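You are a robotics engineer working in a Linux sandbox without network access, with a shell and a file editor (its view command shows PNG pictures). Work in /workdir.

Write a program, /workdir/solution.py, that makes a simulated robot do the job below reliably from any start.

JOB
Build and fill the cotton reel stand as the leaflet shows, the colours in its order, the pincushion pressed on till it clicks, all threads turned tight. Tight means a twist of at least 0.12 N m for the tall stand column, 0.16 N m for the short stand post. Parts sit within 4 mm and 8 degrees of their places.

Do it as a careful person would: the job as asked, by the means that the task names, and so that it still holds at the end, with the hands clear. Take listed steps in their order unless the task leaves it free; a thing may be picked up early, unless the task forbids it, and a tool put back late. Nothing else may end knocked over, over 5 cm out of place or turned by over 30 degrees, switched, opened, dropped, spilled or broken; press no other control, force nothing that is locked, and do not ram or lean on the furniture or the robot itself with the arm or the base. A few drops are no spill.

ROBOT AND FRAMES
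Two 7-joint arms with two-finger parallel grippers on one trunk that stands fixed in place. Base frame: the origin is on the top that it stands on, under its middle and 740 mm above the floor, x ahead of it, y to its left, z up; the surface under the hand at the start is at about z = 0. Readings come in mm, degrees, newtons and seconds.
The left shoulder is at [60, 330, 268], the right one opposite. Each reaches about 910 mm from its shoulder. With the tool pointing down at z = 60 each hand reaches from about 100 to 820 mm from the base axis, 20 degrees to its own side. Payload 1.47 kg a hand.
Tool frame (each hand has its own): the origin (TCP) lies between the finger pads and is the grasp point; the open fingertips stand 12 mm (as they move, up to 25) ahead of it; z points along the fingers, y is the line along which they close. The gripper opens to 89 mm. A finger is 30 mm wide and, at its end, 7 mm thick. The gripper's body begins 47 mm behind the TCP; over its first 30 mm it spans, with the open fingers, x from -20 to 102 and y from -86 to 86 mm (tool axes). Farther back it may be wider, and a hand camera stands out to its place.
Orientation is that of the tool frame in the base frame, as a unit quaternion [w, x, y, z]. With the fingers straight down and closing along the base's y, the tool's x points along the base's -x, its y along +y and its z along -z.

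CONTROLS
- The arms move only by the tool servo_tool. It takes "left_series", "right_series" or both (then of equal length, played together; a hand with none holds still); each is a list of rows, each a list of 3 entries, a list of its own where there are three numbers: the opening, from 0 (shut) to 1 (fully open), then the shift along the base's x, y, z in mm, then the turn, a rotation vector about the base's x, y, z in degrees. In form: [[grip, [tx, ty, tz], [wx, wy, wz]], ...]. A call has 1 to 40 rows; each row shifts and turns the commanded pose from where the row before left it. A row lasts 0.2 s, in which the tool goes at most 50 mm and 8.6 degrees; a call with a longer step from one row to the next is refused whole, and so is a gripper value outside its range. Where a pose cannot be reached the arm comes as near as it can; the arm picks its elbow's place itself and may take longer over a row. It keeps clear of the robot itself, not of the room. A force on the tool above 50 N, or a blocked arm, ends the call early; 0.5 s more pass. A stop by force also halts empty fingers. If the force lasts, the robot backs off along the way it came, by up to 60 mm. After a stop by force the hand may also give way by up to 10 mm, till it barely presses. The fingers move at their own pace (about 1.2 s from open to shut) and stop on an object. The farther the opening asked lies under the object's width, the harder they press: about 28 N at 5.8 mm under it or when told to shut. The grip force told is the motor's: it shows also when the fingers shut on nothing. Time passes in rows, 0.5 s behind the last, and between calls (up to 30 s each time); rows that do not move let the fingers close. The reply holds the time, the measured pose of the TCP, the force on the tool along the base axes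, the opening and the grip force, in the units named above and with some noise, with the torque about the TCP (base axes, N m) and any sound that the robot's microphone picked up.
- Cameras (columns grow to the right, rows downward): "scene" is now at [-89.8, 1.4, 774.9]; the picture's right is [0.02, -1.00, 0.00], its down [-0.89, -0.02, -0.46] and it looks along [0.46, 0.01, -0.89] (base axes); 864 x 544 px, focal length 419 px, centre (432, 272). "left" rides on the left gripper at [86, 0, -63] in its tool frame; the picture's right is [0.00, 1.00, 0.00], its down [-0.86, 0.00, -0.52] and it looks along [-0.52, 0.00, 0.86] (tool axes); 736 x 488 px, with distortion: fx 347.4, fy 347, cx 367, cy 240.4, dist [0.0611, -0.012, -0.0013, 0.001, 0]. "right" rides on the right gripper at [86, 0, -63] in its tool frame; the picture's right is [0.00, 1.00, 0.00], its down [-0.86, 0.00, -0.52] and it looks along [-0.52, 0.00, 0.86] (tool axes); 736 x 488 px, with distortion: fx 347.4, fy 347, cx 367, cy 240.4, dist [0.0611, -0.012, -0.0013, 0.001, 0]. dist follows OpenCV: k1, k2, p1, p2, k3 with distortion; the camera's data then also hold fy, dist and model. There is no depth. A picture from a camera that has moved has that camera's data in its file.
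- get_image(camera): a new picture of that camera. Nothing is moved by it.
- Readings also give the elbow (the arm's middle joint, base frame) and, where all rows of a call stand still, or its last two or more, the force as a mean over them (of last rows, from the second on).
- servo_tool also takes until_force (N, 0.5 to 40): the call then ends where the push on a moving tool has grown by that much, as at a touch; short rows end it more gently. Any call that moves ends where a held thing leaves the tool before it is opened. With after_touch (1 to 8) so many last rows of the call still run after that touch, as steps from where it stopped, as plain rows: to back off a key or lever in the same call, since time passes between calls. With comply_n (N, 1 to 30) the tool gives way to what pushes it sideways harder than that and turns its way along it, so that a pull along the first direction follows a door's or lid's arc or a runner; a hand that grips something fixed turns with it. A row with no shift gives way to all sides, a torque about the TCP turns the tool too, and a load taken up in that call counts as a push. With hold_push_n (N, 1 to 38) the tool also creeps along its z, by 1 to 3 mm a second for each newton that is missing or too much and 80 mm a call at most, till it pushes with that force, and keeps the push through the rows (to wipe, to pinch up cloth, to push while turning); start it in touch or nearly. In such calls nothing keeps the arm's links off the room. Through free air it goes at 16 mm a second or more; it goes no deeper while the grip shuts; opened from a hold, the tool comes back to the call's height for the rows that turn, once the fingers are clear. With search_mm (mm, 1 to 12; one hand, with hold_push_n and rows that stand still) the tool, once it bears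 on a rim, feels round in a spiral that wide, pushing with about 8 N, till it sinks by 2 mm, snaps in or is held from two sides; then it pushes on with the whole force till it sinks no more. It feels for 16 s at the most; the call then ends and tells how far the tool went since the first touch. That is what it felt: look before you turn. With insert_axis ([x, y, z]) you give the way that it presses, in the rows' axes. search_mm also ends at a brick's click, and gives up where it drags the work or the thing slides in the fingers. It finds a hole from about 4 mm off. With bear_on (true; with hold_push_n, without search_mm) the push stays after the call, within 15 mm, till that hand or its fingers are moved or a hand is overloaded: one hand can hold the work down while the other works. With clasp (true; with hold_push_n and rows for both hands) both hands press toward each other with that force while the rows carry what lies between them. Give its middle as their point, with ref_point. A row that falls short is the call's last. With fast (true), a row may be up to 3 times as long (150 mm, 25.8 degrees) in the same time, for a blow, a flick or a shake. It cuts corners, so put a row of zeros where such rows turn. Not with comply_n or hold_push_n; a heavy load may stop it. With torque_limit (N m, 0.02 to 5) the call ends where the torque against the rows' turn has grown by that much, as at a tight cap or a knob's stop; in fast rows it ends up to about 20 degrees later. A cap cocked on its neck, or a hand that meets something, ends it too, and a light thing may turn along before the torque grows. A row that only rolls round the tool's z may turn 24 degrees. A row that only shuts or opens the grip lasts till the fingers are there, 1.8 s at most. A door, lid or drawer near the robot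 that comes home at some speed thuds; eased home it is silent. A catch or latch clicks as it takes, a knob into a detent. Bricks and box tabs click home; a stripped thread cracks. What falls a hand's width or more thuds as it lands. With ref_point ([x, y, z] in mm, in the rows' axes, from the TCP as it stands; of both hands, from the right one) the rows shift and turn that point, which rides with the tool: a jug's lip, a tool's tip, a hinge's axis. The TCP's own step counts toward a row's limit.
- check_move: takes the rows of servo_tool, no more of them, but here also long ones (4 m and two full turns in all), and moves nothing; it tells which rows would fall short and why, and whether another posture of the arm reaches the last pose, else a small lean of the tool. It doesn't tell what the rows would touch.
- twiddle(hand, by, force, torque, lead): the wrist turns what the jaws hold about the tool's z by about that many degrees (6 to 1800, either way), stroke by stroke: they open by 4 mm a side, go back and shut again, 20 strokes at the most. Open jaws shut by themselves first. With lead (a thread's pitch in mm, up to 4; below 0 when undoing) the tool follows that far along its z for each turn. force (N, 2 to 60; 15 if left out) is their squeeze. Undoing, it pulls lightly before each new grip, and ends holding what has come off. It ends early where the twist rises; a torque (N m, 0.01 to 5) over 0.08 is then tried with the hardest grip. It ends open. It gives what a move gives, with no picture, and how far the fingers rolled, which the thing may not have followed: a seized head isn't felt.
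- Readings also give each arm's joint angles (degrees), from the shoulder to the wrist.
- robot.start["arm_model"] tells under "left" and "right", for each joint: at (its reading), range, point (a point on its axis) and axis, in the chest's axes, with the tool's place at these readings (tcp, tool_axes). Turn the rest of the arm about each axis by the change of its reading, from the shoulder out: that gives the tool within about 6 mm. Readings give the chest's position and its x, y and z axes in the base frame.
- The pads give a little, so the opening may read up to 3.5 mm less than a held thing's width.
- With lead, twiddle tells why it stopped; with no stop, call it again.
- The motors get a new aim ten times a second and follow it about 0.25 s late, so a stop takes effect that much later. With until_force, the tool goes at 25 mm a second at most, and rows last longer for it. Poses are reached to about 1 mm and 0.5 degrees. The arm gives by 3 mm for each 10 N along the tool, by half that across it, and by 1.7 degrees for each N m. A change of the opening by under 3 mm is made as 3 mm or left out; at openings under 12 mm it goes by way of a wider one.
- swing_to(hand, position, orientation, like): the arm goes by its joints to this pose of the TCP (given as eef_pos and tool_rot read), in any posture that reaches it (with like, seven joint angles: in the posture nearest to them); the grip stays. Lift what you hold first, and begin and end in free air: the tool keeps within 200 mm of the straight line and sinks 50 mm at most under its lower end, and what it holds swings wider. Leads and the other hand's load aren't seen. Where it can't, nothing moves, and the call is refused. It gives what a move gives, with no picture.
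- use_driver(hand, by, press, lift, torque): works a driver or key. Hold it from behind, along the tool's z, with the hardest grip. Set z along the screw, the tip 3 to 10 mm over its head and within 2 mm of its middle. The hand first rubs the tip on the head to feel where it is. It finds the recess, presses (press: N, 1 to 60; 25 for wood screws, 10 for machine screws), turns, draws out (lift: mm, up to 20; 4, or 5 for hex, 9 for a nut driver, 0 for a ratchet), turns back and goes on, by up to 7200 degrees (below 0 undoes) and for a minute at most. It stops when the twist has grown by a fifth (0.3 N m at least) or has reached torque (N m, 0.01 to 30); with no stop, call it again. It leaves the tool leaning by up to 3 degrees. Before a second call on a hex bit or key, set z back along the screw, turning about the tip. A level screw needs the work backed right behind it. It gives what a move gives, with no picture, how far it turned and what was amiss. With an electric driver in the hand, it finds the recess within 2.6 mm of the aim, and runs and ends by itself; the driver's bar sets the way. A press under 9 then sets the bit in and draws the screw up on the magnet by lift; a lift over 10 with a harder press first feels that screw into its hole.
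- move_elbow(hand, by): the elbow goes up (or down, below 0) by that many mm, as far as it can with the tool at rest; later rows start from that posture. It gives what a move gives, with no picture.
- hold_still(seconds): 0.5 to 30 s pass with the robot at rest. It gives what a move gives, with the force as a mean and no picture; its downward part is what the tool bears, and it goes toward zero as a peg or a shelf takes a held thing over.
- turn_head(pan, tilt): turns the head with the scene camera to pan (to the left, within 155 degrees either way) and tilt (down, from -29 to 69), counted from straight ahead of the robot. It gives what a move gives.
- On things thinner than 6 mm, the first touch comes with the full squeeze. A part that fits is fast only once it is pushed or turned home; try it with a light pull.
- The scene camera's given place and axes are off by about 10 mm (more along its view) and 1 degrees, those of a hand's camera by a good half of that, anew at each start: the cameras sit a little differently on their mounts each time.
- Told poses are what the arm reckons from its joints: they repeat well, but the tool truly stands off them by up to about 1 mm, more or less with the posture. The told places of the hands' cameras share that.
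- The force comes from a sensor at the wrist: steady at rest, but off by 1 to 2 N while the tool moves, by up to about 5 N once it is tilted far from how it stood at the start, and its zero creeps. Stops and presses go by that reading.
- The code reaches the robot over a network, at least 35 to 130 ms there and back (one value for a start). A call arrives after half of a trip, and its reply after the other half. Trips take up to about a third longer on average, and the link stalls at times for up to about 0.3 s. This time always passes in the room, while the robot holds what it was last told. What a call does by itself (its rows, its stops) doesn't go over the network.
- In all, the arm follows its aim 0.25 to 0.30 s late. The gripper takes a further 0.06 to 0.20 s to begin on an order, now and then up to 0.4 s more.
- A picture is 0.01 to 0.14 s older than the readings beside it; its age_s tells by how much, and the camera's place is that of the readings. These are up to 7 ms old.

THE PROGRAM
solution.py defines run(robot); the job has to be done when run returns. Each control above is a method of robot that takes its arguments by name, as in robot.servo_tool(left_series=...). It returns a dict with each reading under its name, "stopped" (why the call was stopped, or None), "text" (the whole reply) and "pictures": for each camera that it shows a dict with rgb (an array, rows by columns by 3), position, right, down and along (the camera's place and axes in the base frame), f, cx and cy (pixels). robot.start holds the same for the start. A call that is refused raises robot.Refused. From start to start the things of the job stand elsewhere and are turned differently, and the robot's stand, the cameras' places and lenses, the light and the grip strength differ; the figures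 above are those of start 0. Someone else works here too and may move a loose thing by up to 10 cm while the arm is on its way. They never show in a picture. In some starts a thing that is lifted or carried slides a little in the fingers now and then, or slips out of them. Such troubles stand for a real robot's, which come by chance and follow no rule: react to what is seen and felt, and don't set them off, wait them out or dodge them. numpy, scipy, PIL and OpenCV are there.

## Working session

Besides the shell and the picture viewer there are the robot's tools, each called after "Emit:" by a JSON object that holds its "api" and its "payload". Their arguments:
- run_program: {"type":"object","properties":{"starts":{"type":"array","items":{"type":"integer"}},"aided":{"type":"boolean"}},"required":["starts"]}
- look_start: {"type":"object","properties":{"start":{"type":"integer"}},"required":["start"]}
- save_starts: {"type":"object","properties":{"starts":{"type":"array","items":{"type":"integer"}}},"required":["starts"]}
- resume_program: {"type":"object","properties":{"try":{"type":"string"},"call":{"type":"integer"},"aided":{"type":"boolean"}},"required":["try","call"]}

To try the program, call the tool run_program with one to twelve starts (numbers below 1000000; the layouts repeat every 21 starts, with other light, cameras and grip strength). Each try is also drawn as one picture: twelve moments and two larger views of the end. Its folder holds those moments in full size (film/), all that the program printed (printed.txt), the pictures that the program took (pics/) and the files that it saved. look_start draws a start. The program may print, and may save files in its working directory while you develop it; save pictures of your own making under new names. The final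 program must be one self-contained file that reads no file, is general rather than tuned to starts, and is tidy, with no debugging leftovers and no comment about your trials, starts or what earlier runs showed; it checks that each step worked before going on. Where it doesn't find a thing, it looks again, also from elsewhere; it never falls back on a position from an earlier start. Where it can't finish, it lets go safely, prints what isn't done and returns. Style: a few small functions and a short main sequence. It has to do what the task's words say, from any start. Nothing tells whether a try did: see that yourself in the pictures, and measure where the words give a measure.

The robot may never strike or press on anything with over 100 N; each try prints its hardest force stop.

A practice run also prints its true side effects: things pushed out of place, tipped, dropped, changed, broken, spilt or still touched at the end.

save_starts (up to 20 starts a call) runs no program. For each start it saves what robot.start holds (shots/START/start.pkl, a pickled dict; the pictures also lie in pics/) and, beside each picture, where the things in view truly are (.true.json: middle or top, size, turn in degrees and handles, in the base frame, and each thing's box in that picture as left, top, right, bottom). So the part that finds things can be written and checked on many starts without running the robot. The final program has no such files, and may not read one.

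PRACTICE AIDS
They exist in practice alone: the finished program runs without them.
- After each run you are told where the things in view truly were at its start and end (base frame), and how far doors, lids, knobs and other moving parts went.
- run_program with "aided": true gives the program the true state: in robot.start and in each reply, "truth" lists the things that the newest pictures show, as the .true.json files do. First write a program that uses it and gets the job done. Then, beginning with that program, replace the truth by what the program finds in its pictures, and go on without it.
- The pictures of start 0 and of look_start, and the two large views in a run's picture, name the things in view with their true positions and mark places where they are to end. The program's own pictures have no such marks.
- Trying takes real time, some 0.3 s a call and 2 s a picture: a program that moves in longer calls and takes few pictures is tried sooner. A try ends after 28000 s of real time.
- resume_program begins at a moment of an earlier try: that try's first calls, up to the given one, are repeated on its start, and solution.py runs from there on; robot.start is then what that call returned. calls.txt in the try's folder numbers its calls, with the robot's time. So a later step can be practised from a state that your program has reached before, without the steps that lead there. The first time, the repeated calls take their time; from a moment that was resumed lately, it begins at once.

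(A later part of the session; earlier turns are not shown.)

View /workdir/tmp/m4.jpg

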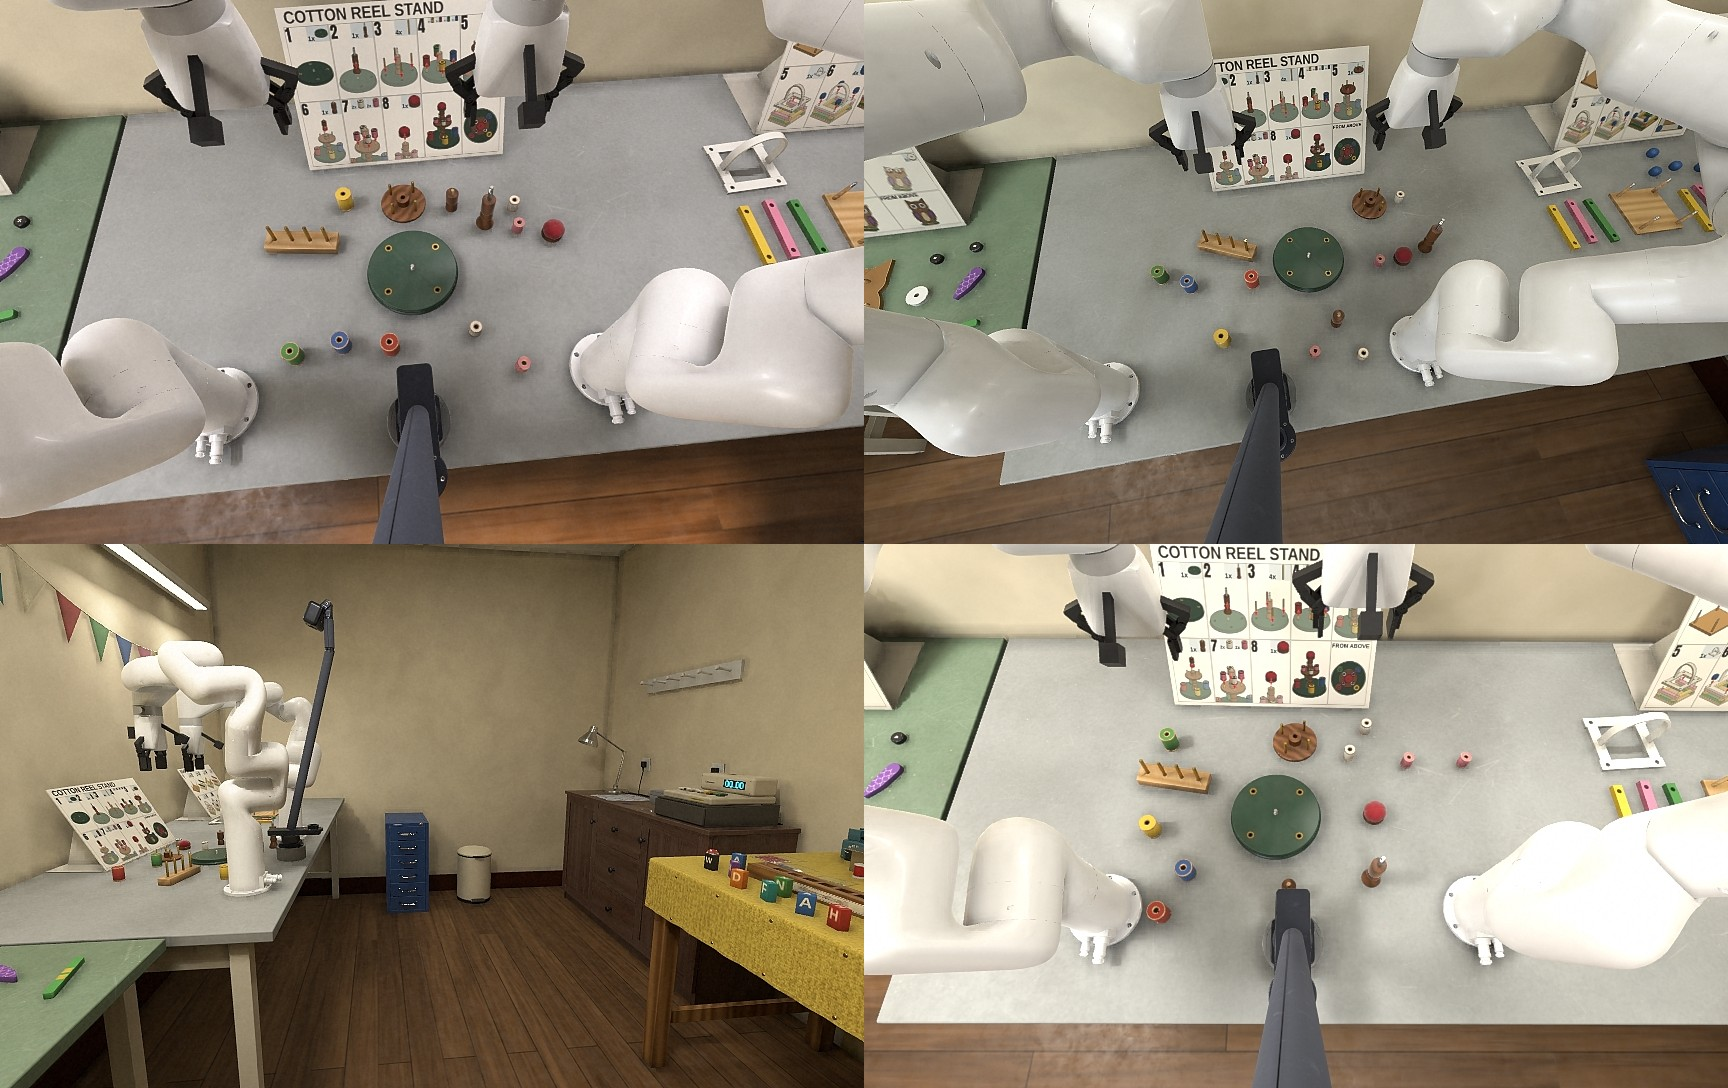

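View /workdir/tmp/m8.jpg

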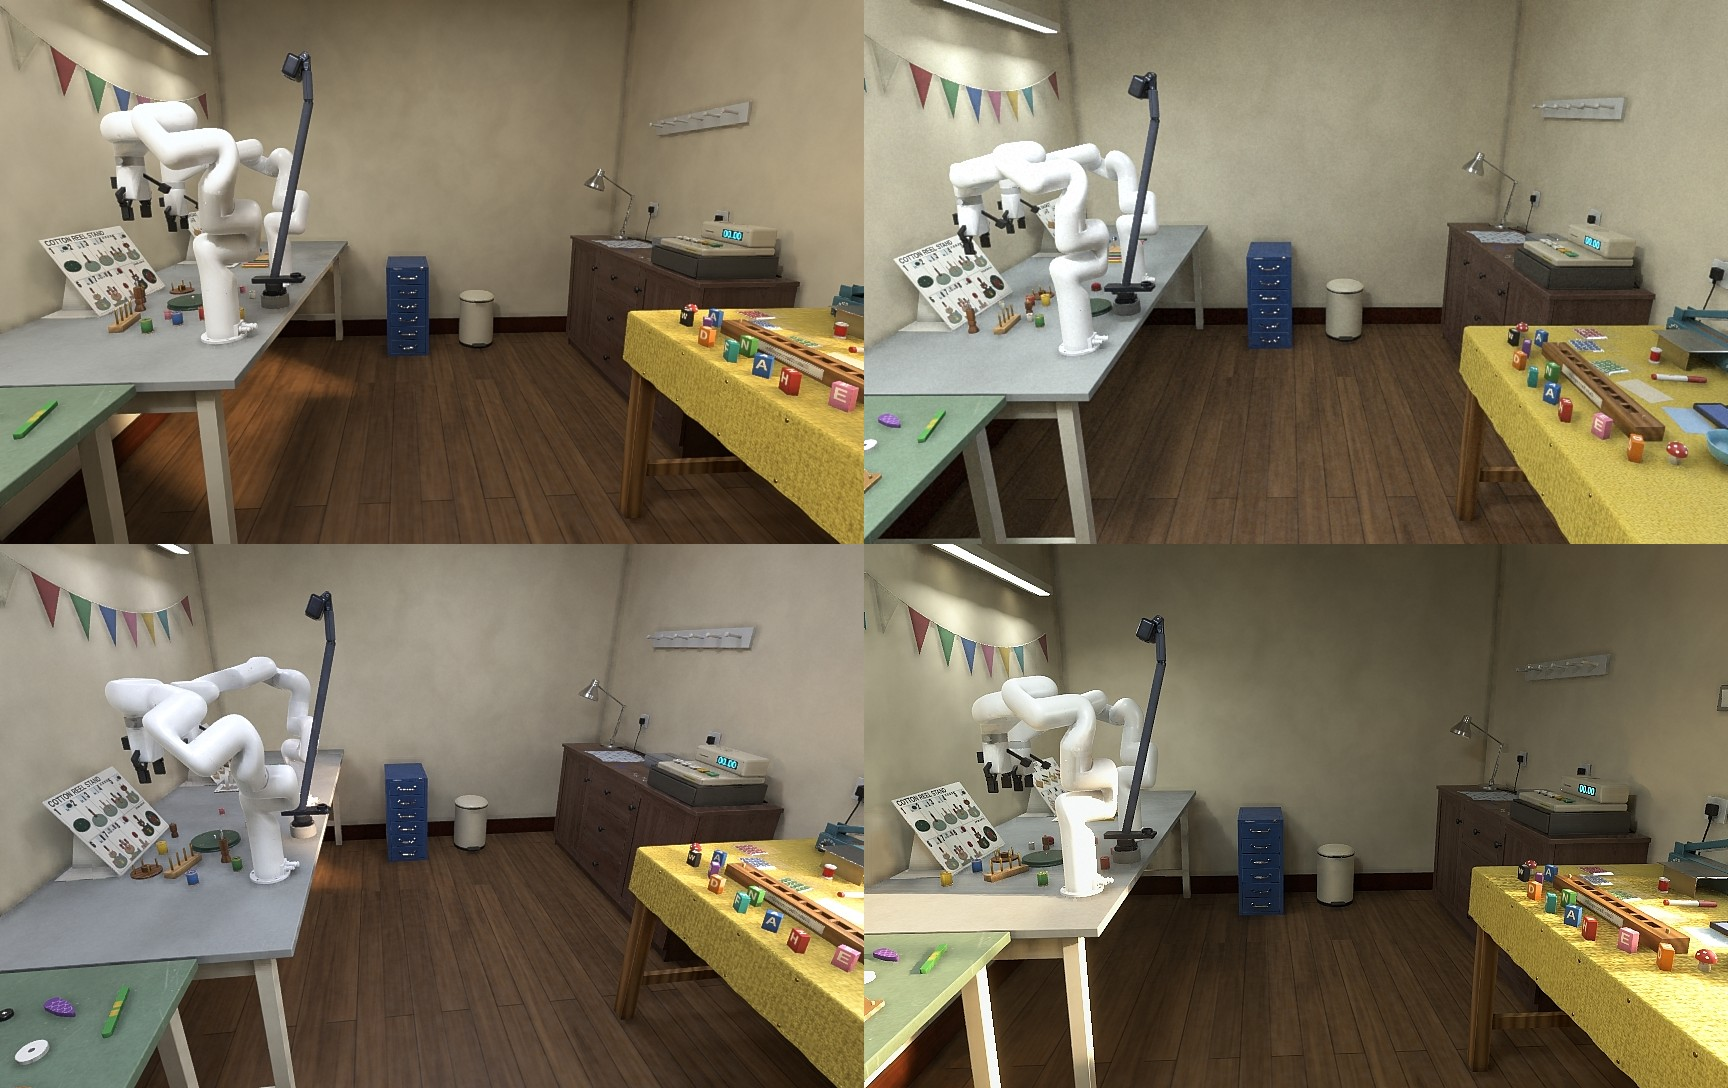

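```bash
cd /workdir; grep -ho '{"name": "\(reel stand leaflet\|pin block\|pincushion\)[^}]*}' shots/{2,3,6,9,16}/pics/*.true.json | sort -u
cat > solution.py <<'EOF'
import numpy as np, pickle
from scipy.spatial.transform import Rotation as Rot

def R_of(q): return Rot.from_quat([q[1],q[2],q[3],q[0]]).as_matrix()
DOWN=np.diag([-1.,1,-1])
def ori(yaw=0,pitch=0):
    return Rot.from_euler('z',yaw,degrees=True).as_matrix()@Rot.from_euler('y',pitch,degrees=True).as_matrix()@DOWN
class S: pass
def go(robot,h,p,R,g=1.0):
    st=S.st
    p0=np.array(st[h+'_eef_pos']);R0=R_of(st[h+'_tool_rot'])
    d=np.array(p)-p0;w=Rot.from_matrix(R@R0.T).as_rotvec(degrees=True)
    n=int(max(np.linalg.norm(d)/40,np.linalg.norm(w)/8)+1)
    rows=[[g,list(d/n),list(w/n)]]*n
    r=robot.servo_tool(**{h+'_series':rows})
    S.st=r
    print(r['text'] if S.n==0 else (r['stopped'],r[h+'_eef_pos'],p), list(r.get('pictures',{}).keys()))
    return r
def shot(robot,h,name):
    r=robot.get_image(camera=h)
    if S.n==0: print(r['text'], r.keys())
    S.n+=1
    pickle.dump({k:v for k,v in r.items()},open(name+'.pkl','wb'))
def run(robot):
    S.st=robot.start;S.n=0
    go(robot,'left',[300,330,300],ori())
    go(robot,'right',[470,-60,230],ori(0,-15)); shot(robot,'right','leaf')
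    go(robot,'right',[520,-150,160],ori(0,-15)); shot(robot,'right','leafR')
    go(robot,'right',[520,20,160],ori(0,-15)); shot(robot,'right','leafL')
    go(robot,'right',[500,-60,260],ori(0,-25)); shot(robot,'right','leafT')
    go(robot,'right',[440,-240,160],ori()); shot(robot,'right','col')
    go(robot,'right',[380,-240,100],ori(0,-25)); shot(robot,'right','col2')
    go(robot,'right',[271,-18,110],ori()); shot(robot,'right','foot')
    go(robot,'right',[420,27,90],ori()); shot(robot,'right','plate')
    go(robot,'right',[190,-171,90],ori()); shot(robot,'right','post')
    go(robot,'right',[300,-300,250],ori())
    go(robot,'left',[330,172,110],ori()); shot(robot,'left','pins')
    print(robot.start['truth'])
EOF
```

```text
{"name": "pin block", "centre": [290.0, 312.0, 11.0], "size": [140.0, 40.0, 22.0], "yaw": -97.0, "tilt": 0, "foot_top_z": [0.0, 22.0], "box": [188, 312, 222, 332]}
{"name": "pin block", "centre": [290.0, 312.0, 11.0], "size": [140.0, 40.0, 22.0], "yaw": -97.0, "tilt": 0, "foot_top_z": [0.0, 22.0], "box": [252, -11, 422, 14]}
{"name": "pin block", "centre": [290.0, 312.0, 11.0], "size": [140.0, 40.0, 22.0], "yaw": -97.0, "tilt": 0, "foot_top_z": [0.0, 22.0], "box": [677, -21, 762, 43]}
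{"name": "pin block", "centre": [293.0, 205.0, 11.0], "size": [140.0, 40.0, 22.0], "yaw": -104.0, "tilt": 0, "foot_top_z": [0.0, 22.0], "box": [157, 321, 201, 342]}
{"name": "pin block", "centre": [293.0, 205.0, 11.0], "size": [140.0, 40.0, 22.0], "yaw": -104.0, "tilt": 0, "foot_top_z": [0.0, 22.0], "box": [374, -11, 533, 84]}
{"name": "pin block", "centre": [293.0, 205.0, 11.0], "size": [140.0, 40.0, 22.0], "yaw": -104.0, "tilt": 0, "foot_top_z": [0.0, 22.0], "box": [672, -4, 762, 79]}
{"name": "pin block", "centre": [347.0, 80.0, 11.0], "size": [140.0, 40.0, 22.0], "yaw": -101.0, "tilt": 0, "foot_top_z": [0.0, 22.0], "box": [72, 312, 104, 327]}
{"name": "pin block", "centre": [347.0, 80.0, 11.0], "size": [140.0, 40.0, 22.0], "yaw": -101.0, "tilt": 0, "foot_top_z": [0.0, 22.0], "box": [747, 48, 760, 72]}
{"name": "pin block", "centre": [347.0, 80.0, 11.0], "size": [140.0, 40.0, 22.0], "yaw": -101.0, "tilt": 0, "foot_top_z": [0.0, 22.0]}
{"name": "pin block", "centre": [385.0, 148.0, 11.0], "size": [140.0, 40.0, 22.0], "yaw": -85.0, "tilt": 0, "foot_top_z": [0.0, 22.0], "box": [129, 314, 157, 335]}
{"name": "pin block", "centre": [385.0, 148.0, 11.0], "size": [140.0, 40.0, 22.0], "yaw": -85.0, "tilt": 0, "foot_top_z": [0.0, 22.0], "box": [262, 45, 427, 112]}
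{"name": "pin block", "centre": [385.0, 148.0, 11.0], "size": [140.0, 40.0, 22.0], "yaw": -85.0, "tilt": 0, "foot_top_z": [0.0, 22.0]}
{"name": "pincushion", "centre": [206.0, -253.0, 18.0], "size": [43.0, 43.0, 37.0], "yaw": 168.0, "tilt": 0, "foot_top_z": [0.0, 37.0], "box": [227, 282, 238, 292]}
{"name": "pincushion", "centre": [206.0, -253.0, 18.0], "size": [43.0, 43.0, 37.0], "yaw": 168.0, "tilt": 0, "foot_top_z": [0.0, 37.0]}
{"name": "pincushion", "centre": [343.0, -99.0, 18.0], "size": [43.0, 43.0, 37.0], "yaw": -25.0, "tilt": 0, "foot_top_z": [0.0, 37.0], "box": [224, 284, 236, 293]}
{"name": "pincushion", "centre": [343.0, -99.0, 18.0], "size": [43.0, 43.0, 37.0], "yaw": -25.0, "tilt": 0, "foot_top_z": [0.0, 37.0], "box": [281, 57, 328, 109]}
{"name": "pincushion", "centre": [343.0, -99.0, 18.0], "size": [43.0, 43.0, 37.0], "yaw": -25.0, "tilt": 0, "foot_top_z": [0.0, 37.0]}
{"name": "pincushion", "centre": [353.0, 5.0, 18.0], "size": [43.0, 43.0, 37.0], "yaw": 111.0, "tilt": 0, "foot_top_z": [0.0, 37.0], "box": [199, 253, 211, 263]}
{"name": "pincushion", "centre": [353.0, 5.0, 18.0], "size": [43.0, 43.0, 37.0], "yaw": 111.0, "tilt": 0, "foot_top_z": [0.0, 37.0], "box": [314, 64, 356, 111]}
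{"name": "pincushion", "centre": [353.0, 5.0, 18.0], "size": [43.0, 43.0, 37.0], "yaw": 111.0, "tilt": 0, "foot_top_z": [0.0, 37.0]}
{"name": "pincushion", "centre": [383.0, -328.0, 18.0], "size": [43.0, 43.0, 37.0], "yaw": -174.0, "tilt": 0, "foot_top_z": [0.0, 37.0], "box": [162, 284, 169, 293]}
{"name": "pincushion", "centre": [383.0, -328.0, 18.0], "size": [43.0, 43.0, 37.0], "yaw": -174.0, "tilt": 0, "foot_top_z": [0.0, 37.0], "box": [316, 85, 365, 141]}
{"name": "pincushion", "centre": [383.0, -328.0, 18.0], "size": [43.0, 43.0, 37.0], "yaw": -174.0, "tilt": 0, "foot_top_z": [0.0, 37.0]}
{"name": "pincushion", "centre": [432.0, -172.0, 18.0], "size": [43.0, 43.0, 37.0], "yaw": -156.0, "tilt": 0, "foot_top_z": [0.0, 37.0], "box": [178, 296, 191, 306]}
{"name": "pincushion", "centre": [432.0, -172.0, 18.0], "size": [43.0, 43.0, 37.0], "yaw": -156.0, "tilt": 0, "foot_top_z": [0.0, 37.0], "box": [327, 172, 365, 214]}
{"name": "pincushion", "centre": [432.0, -172.0, 18.0], "size": [43.0, 43.0, 37.0], "yaw": -156.0, "tilt": 0, "foot_top_z": [0.0, 37.0], "box": [78, 156, 133, 198]}
{"name": "reel stand leaflet", "centre": [594.0, 152.0, 133.0], "size": [420.0, 193.0, 265.0], "yaw": -88.0, "tilt": 0, "foot_top_z": [0.0, 265.0], "box": [-24, 195, 402, 498]}
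{"name": "reel stand leaflet", "centre": [594.0, 152.0, 133.0], "size": [420.0, 193.0, 265.0], "yaw": -88.0, "tilt": 0, "foot_top_z": [0.0, 265.0], "box": [345, 217, 761, 499]}
{"name": "reel stand leaflet", "centre": [594.0, 152.0, 133.0], "size": [420.0, 193.0, 265.0], "yaw": -88.0, "tilt": 0, "foot_top_z": [0.0, 265.0], "box": [66, 234, 186, 337]}
{"name": "reel stand leaflet", "centre": [630.0, -105.0, 133.0], "size": [420.0, 193.0, 265.0], "yaw": -95.0, "tilt": 0, "foot_top_z": [0.0, 265.0], "box": [-24, 236, 357, 498]}
{"name": "reel stand leaflet", "centre": [630.0, -105.0, 133.0], "size": [420.0, 193.0, 265.0], "yaw": -95.0, "tilt": 0, "foot_top_z": [0.0, 265.0], "box": [186, 251, 593, 494]}
{"name": "reel stand leaflet", "centre": [630.0, -105.0, 133.0], "size": [420.0, 193.0, 265.0], "yaw": -95.0, "tilt": 0, "foot_top_z": [0.0, 265.0], "box": [44, 234, 176, 329]}
{"name": "reel stand leaflet", "centre": [645.0, -155.0, 133.0], "size": [420.0, 193.0, 265.0], "yaw": -90.0, "tilt": 0, "foot_top_z": [0.0, 265.0], "box": [-24, 121, 434, 498]}
{"name": "reel stand leaflet", "centre": [645.0, -155.0, 133.0], "size": [420.0, 193.0, 265.0], "yaw": -90.0, "tilt": 0, "foot_top_z": [0.0, 265.0], "box": [296, 262, 761, 499]}
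{"name": "reel stand leaflet", "centre": [645.0, -155.0, 133.0], "size": [420.0, 193.0, 265.0], "yaw": -90.0, "tilt": 0, "foot_top_z": [0.0, 265.0], "box": [34, 233, 147, 311]}
{"name": "reel stand leaflet", "centre": [651.0, -20.0, 133.0], "size": [420.0, 193.0, 265.0], "yaw": -90.0, "tilt": 0, "foot_top_z": [0.0, 265.0], "box": [-24, 236, 393, 498]}
{"name": "reel stand leaflet", "centre": [651.0, -20.0, 133.0], "size": [420.0, 193.0, 265.0], "yaw": -90.0, "tilt": 0, "foot_top_z": [0.0, 265.0], "box": [29, 235, 149, 332]}
{"name": "reel stand leaflet", "centre": [651.0, -20.0, 133.0], "size": [420.0, 193.0, 265.0], "yaw": -90.0, "tilt": 0, "foot_top_z": [0.0, 265.0], "box": [442, 145, 761, 499]}
```

Emit:
{"api": "run_program", "payload": {"starts": [0], "aided": true}}

```text
start 0: the program ran to its end; ended at 24 s after 22 calls; force stops 0; side effects: none; picture: runs/003_start0/film.png
truly, at the start (base frame, mm): iron stand foot middle [271.0, -18.0, 16.0], turned -93.0 degrees; brass reel pin middle [352.0, 223.0, 37.0], turned 98.0 degrees; brass reel pin middle [357.0, 189.0, 37.0], turned 98.0 degrees; brass reel pin middle [362.0, 155.0, 37.0], turned 98.0 degrees; brass reel pin middle [367.0, 122.0, 37.0], turned 98.0 degrees; large cotton reel middle [145.0, 212.0, 21.0], turned 39.0 degrees; large cotton reel middle [267.0, 172.0, 21.0], turned -70.0 degrees; large cotton reel middle [103.0, -1.0, 21.0], turned -119.0 degrees; large cotton reel middle [372.0, 347.0, 21.0], turned -65.0 degrees; upper tier plate middle [442.0, 27.0, 21.0], turned -176.0 degrees; small cotton reel middle [349.0, -197.0, 14.0], turned 56.0 degrees; small cotton reel middle [151.0, -146.0, 14.0], turned -157.0 degrees; small cotton reel middle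 [305.0, -219.0, 14.0], turned 96.0 degrees; small cotton reel middle [295.0, -144.0, 14.0], turned 44.0 degrees; tall stand column middle [474.0, -240.0, 61.0], turned -83.0 degrees; short stand post middle [208.0, -171.0, 31.0], turned -61.0 degrees
truly, at the end (base frame, mm): iron stand foot middle [271.0, -18.0, 16.0], turned -93.0 degrees; brass reel pin middle [352.0, 223.0, 37.0], turned 98.0 degrees; brass reel pin middle [357.0, 189.0, 37.0], turned 98.0 degrees; brass reel pin middle [362.0, 155.0, 37.0], turned 98.0 degrees; brass reel pin middle [367.0, 122.0, 37.0], turned 98.0 degrees; large cotton reel middle [145.0, 212.0, 21.0], turned 39.0 degrees; large cotton reel middle [267.0, 172.0, 21.0], turned -70.0 degrees; large cotton reel middle [103.0, -1.0, 21.0], turned -119.0 degrees; large cotton reel middle [372.0, 347.0, 21.0], turned -65.0 degrees; upper tier plate middle [442.0, 27.0, 21.0], turned -176.0 degrees; small cotton reel middle [349.0, -197.0, 14.0], turned 56.0 degrees; small cotton reel middle [151.0, -146.0, 14.0], turned -157.0 degrees; small cotton reel middle [305.0, -219.0, 14.0], turned 96.0 degrees; small cotton reel middle [295.0, -144.0, 14.0], turned 44.0 degrees; tall stand column middle [474.0, -240.0, 61.0], turned -83.0 degrees; short stand post middle [208.0, -171.0, 31.0], turned -61.0 degrees
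18.2, 110.4], [271, -18, 110]) []
(None, [419.9, 27.6, 89.4], [420, 27, 90]) []
(None, [189.2, -170.3, 91.4], [190, -171, 90]) []
(None, [300.0, -300.2, 249.5], [300, -300, 250]) []
(None, [329.0, 172.9, 109.7], [330, 172, 110]) []
[{'name': 'iron stand foot', 'centre': [271.0, -18.0, 16.0], 'size': [174.0, 174.0, 32.0], 'yaw': -93.0, 'tilt': 0, 'foot_top_z': [0.0, 32.0]}, {'name': 'brass reel pin', 'centre': [352.0, 223.0, 37.0], 'size': [7.0, 7.0, 64.0], 'yaw': 98.0, 'tilt': 0, 'foot_top_z': [5.0, 69.0]}, {'name': 'brass reel pin', 'centre': [357.0, 189.0, 37.0], 'size': [7.0, 7.0, 64.0], 'yaw': 98.0, 'tilt': 0, 'foot_top_z': [5.0, 69.0]}, {'name': 'brass reel pin', 'centre': [362.0, 155.0, 37.0], 'size': [7.0, 7.0, 64.0], 'yaw': 98.0, 'tilt': 0, 'foot_top_z': [5.0, 69.0]}, {'name': 'brass reel pin', 'centre': [367.0, 122.0, 37.0], 'size': [7.0, 7.0, 64.0], 'yaw': 98.0, 'tilt': 0, 'foot_top_z': [5.0, 69.0]}, {'name': 'large cotton reel', 'centre': [145.0, 212.0, 21.0], 'size': [32.0, 32.0, 42.0], 'yaw': 39.0, 'tilt': 0, 'foot_top_z': [0.0, 42.0]}, {'name': 'large cotton reel', 'centre': [267.0, 172.0, 21.0], 'size': [32.0, 32.0, 42.0], 'yaw': -70.0, 'tilt': 0, 'foot_top_z': [0.0, 42.0]}, {'name': 'large cotton reel', 'centre': [103.0, -1.0, 21.0], 'size': [32.0, 32.0, 42.0], 'yaw': -119.0, 'tilt': 0, 'foot_top_z': [0.0, 42.0]}, {'name': 'large cotton reel', 'centre': [372.0, 347.0, 21.0], 'size': [32.0, 32.0, 42.0], 'yaw': -65.0, 'tilt': 0, 'foot_top_z': [0.0, 42.0]}, {'name': 'upper tier plate', 'centre': [442.0, 27.0, 21.0], 'size': [92.0, 90.0, 42.0], 'yaw': -176.0, 'tilt': 0, 'foot_top_z': [0.0, 42.0]}, {'name': 'small cotton reel', 'centre': [349.0, -197.0, 14.0], 'size': [23.0, 23.0, 28.0], 'yaw': 56.0, 'tilt': 0, 'foot_top_z': [0.0, 28.0]}, {'name': 'small cotton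 reel', 'centre': [151.0, -146.0, 14.0], 'size': [23.0, 23.0, 28.0], 'yaw': -157.0, 'tilt': 0, 'foot_top_z': [0.0, 28.0]}, {'name': 'small cotton reel', 'centre': [305.0, -219.0, 14.0], 'size': [23.0, 23.0, 28.0], 'yaw': 96.0, 'tilt': 0, 'foot_top_z': [0.0, 28.0]}, {'name': 'small cotton reel', 'centre': [295.0, -144.0, 14.0], 'size': [23.0, 23.0, 28.0], 'yaw': 44.0, 'tilt': 0, 'foot_top_z': [0.0, 28.0]}, {'name': 'tall stand column', 'centre': [474.0, -240.0, 61.0], 'size': [36.0, 34.0, 122.0], 'yaw': -83.0, 'tilt': 0, 'foot_top_z': [0.0, 122.0]}, {'name': 'short stand post', 'centre': [208.0, -171.0, 31.0], 'size': [25.0, 25.0, 61.0], 'yaw': -61.0, 'tilt': 0, 'foot_top_z': [0.0, 61.0]}]
```

```bash
cd /workdir; ls -R runs/003_start0 | head -80; head -c 2500 runs/003_start0/printed.txt; cat runs/003_start0/calls.txt | cut -c1-150 | head -5
```

```text
runs/003_start0:
calls.txt
col.pkl
col2.pkl
film
film.png
foot.pkl
leaf.pkl
leafL.pkl
leafR.pkl
leafT.pkl
pics
pins.pkl
plate.pkl
post.pkl
printed.txt
solution.py

runs/003_start0/film:
00_0s.png
01_0s.png
02_6s.png
03_6s.png
04_11s.png
05_11s.png
06_17s.png
07_17s.png
08_24s.png
09_24s.png
10_24s.png
11_24s.png

runs/003_start0/pics:
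000_left.json
000_left.png
000_right.json
000_right.png
000_scene.json
000_scene.png
003_right.json
003_right.png
006_right.json
006_right.png
008_right.json
008_right.png
010_right.json
010_right.png
013_right.json
013_right.png
015_right.json
015_right.png
017_right.json
017_right.png
020_right.json
020_right.png
022_right.json
022_right.png
026_left.json
026_left.png
clock: 2.7
left_eef_pos: [300.5, 329.8, 300.6]
left_tool_rot: [0.0, 0.0, 1.0, 0.0]
left_ft_force: [0.2, -0.2, -0.2]
left_torque: [0.03, 0.03, 0.01]
left_grip_width: 88.7
left_grip_force: 0.1
left_joint angles: [29.1, -51.8, -18.6, 143.0, -14.6, 87.4, -162.0]
left_elbow: [-106.0, 442.0, 488.0]
right_eef_pos: [358.0, -160.1, 349.2]
right_tool_rot: [0.0, 0.001, 1.0, 0.001]
right_ft_force: [0.0, 0.0, 0.1]
right_torque: [0.0, 0.01, 0.0]
right_grip_width: 88.7
right_grip_force: 0.1
right_joint angles: [63.7, -29.8, -25.3, 121.7, -12.2, 85.7, -137.5]
right_elbow: [34.0, -432.9, 546.0]
left joints allow a turn about the tool's z of: [100.0, -360.0]
chest position: [-0.0, 0.1, 268.2]
chest axes: [[1.0, 0.0, 0.0], [0.0, 1.0, 0.0], [0.0, 0.0, 1.0]]
head pan, tilt: [1.1, 62.8] []
clock: 4.3
left_eef_pos: [300.5, 329.5, 300.7]
left_tool_rot: [0.0, 0.0, 1.0, 0.0]
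left_ft_force: [0.2, -0.2, 0.1]
left_torque: [0.03, 0.03, 0.0]
left_grip_width: 88.7
left_grip_force: 0.1
left_joint angles: [29.1, -51.8, -18.6, 143.1, -14.5, 87.4, -161.9]
left_elbow: [-106.0, 442.0, 488.0]
right_eef_pos: [469.6, -60.3, 229.8]
right_tool_rot: [0.13, -0.001, 0.992, -0.001]
right_ft_force: [0.0, -0.2, -0.7]
right_torque: [0.03, -0.03, 0.01]
right_grip_width: 88.7
right_grip_force: 0.0
right_joint angles: [64.7, -4.6, -27.6, 124.9, -15.0, 48.1, -134.1]
right_elbow: [92.0, -320.0, 564.1]
right joints allow a turn about the tool's z of: [310.0, -40.0]
chest position: [-0.0, 0.1, 268.2]
chest axes: [[1.0, 0.0, 0.0], [0.0, 1.0, 0.0], [0.0, 0.0, 1.0]]
head pan, tilt: [1.1, 62.8] []
taken dict_keys(['stopped', 'text', 'taken', 'truth', 'pictures'])
(None, [520.2, -150.1, 159.9], [520, -150, 160]) []
(None, [520.6, 21.0, 160.6], [520, 20, 160]) []
(None, [499.0, -60.1, 259.9], [500, -60, 260]) []
(None, [440.1, -240.5, 160.4], [440, -240, 160]) []
(None, [380.3, -240.4, 99.2], [380, -240, 100]) []
(None, [272.4, -18.2, 110.4], [271, -18, 110]) []
(None, [419.9, 27.6, 89.4], [420, 27, 90]) []
(None, [189.2, -170.3, 91.4], [190, -171, 90]) []
(None, [300.0, -300.2, 249.5], [300, -300, 250]) []
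(None, [329.0, 172.9, 109.7], [330, 172, 110]) []
[{'name': 'iron stand foot', 'centre': [271.0, -18.0, 16.0], 'size': [174.0, 174.0, 32.0], 'yaw': -93.0, 'tilt': 0, 'foot_top_z': [0.0, 32.0]}, {'name': 'brass reel pin', 'centre': [352.0, 223.0, 37.0], 'size': [7.0, 7.0, 64.0], 'yaw': 98.0, 'tilt': 0, 'foot_top_z': [5.0, 69.0]}, {'name': 'brass reel pin', 'centre': [357.0, 189.0, 37.0], 'size': [7.0, 7.0, 64.0], 'y1 2.7 s servo_tool
2 4.3 s servo_tool
3 4.3 s get_image
4 5.8 s servo_tool
5 5.8 s get_image
```

```bash
cd /workdir; python3 -c "
import cv2,numpy as np,pickle
L=lambda n:pickle.load(open(f'runs/003_start0/{n}.pkl','rb'))['pictures']
g=lambda n:list(L(n).values())[0]['rgb'][...,::-1]
r=lambda n:cv2.rotate(g(n),cv2.ROTATE_180)
cv2.imwrite('tmp/a.png',np.vstack([np.hstack([r('leaf'),r('leafT')]),np.hstack([r('leafL'),r('leafR')])]))
cv2.imwrite('tmp/b.png',np.vstack([np.hstack([r('col'),r('col2')]),np.hstack([r('foot'),r('plate')]),np.hstack([r('post'),r('pins')])]))
"
```

```text
(no output)
```

View /workdir/tmp/a.png

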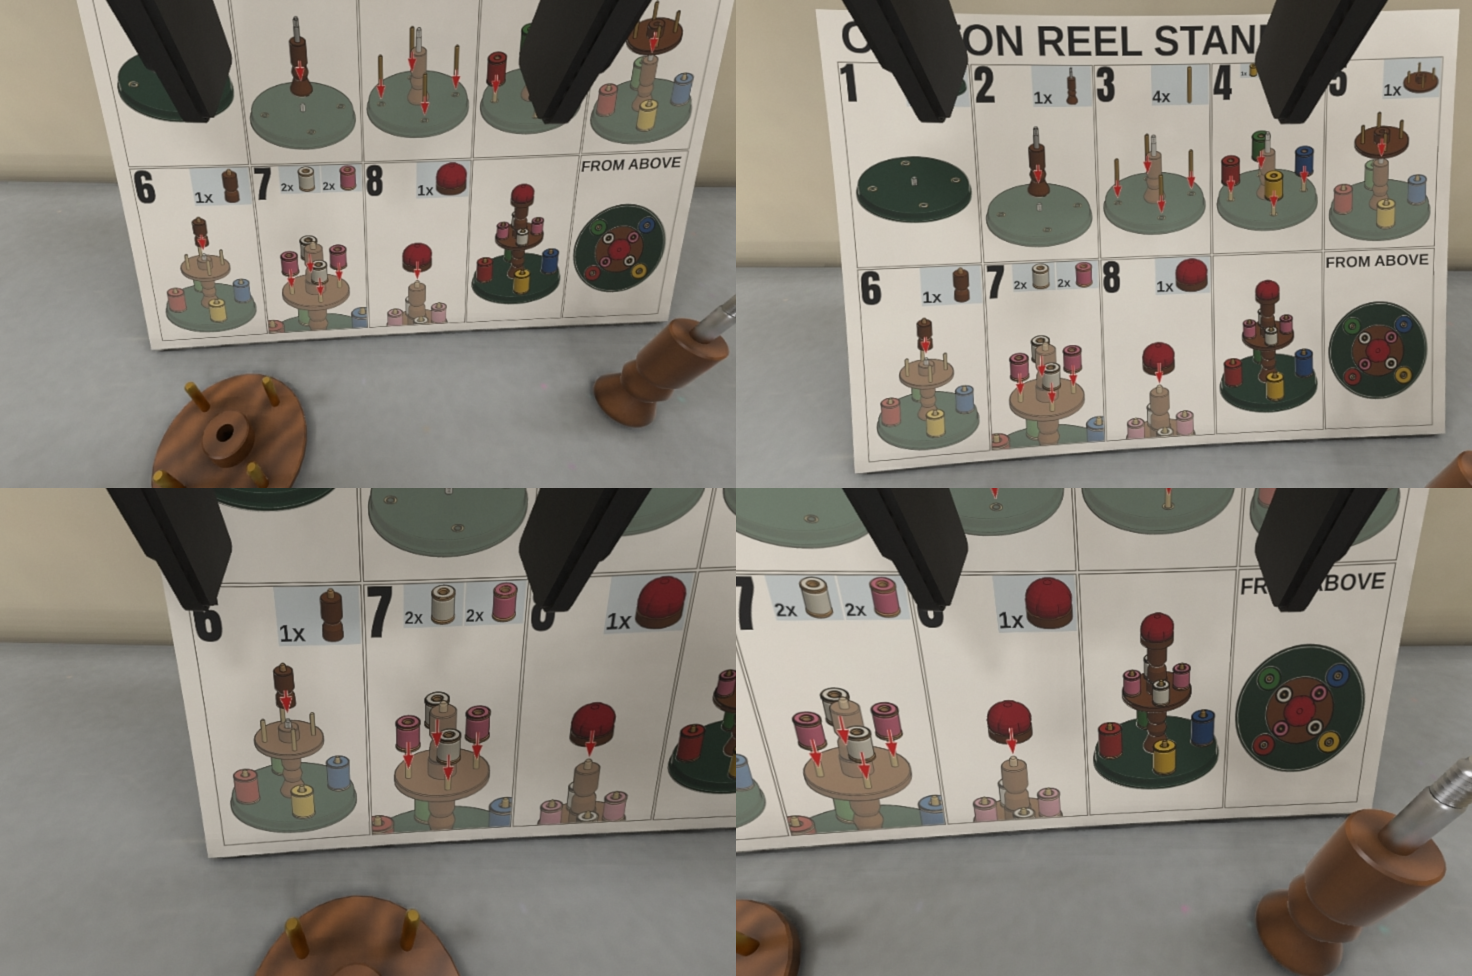

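View /workdir/tmp/b.png

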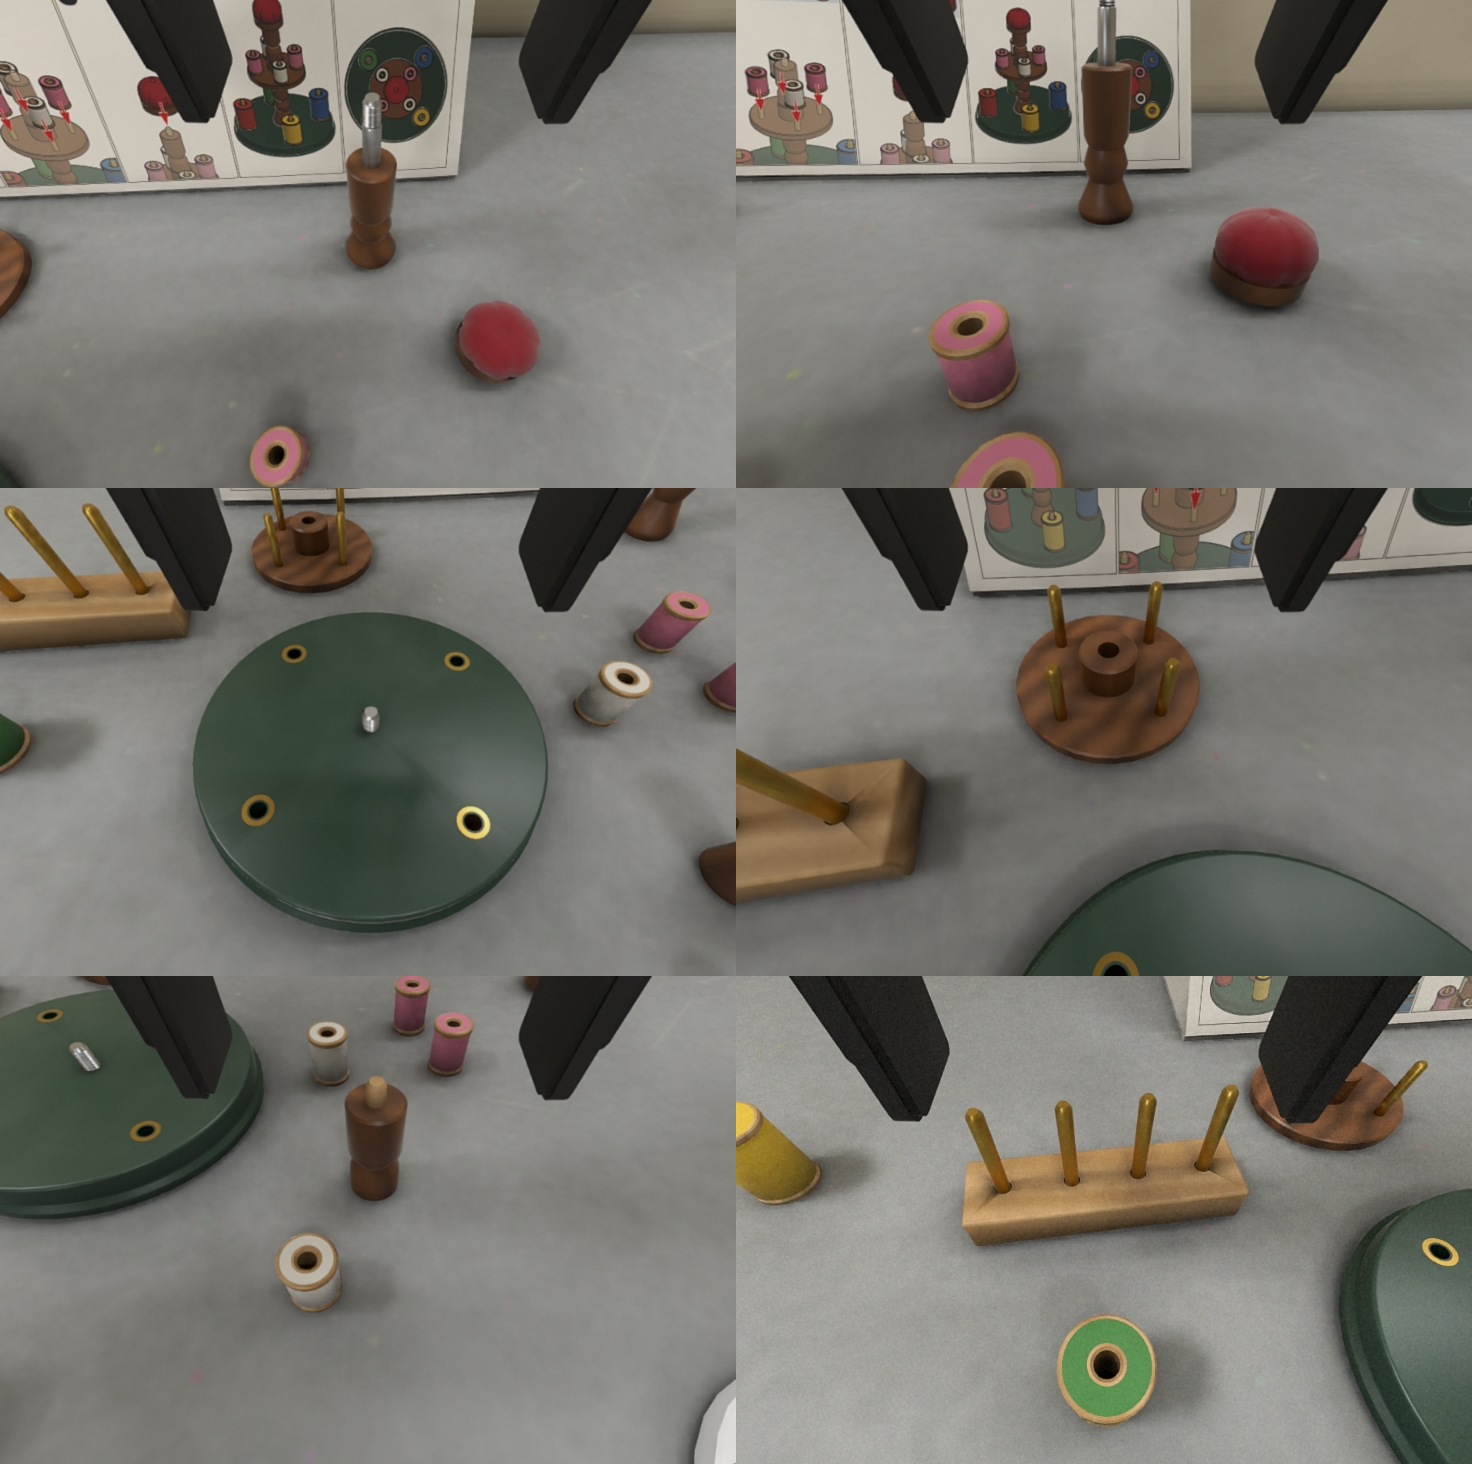

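```bash
cd /workdir; cat > util.py <<'EOF'
import numpy as np, cv2, pickle, json
def proj(p,X):
    X=np.asarray(X,float); R=np.array([p['right'],p['down'],p['along']])
    c=(X-p['position'])@R.T; x=c[...,0]/c[...,2]; y=c[...,1]/c[...,2]
    k1,k2,p1,p2,k3=p.get('dist',np.zeros(5)); r2=x*x+y*y; k=1+k1*r2+k2*r2*r2
    xd=x*k+2*p1*x*y+p2*(r2+2*x*x); yd=y*k+p1*(r2+2*y*y)+2*p2*x*y
    return np.stack([p['f']*xd+p['cx'],p.get('fy',p['f'])*yd+p['cy']],-1)
EOF
python3 -c "
from util import *
out=[]
for i in range(20):
    s=pickle.load(open(f'shots/{i}/start.pkl','rb'))
    p=s['pictures']['right']
    T=[t for c in ['scene'] for t in json.load(open(f'shots/{i}/pics/000_{c}.true.json'))['things']]
    im=cv2.rotate(p['rgb'][...,::-1],cv2.ROTATE_180)[20:330,150:600]
    out.append(cv2.resize(im,None,fx=.9,fy=.9))
cv2.imwrite('tmp/a.jpg',np.vstack([np.hstack(out[k:k+4]) for k in range(0,20,4)]),[1,92])
"
```

```text
(no output)
```

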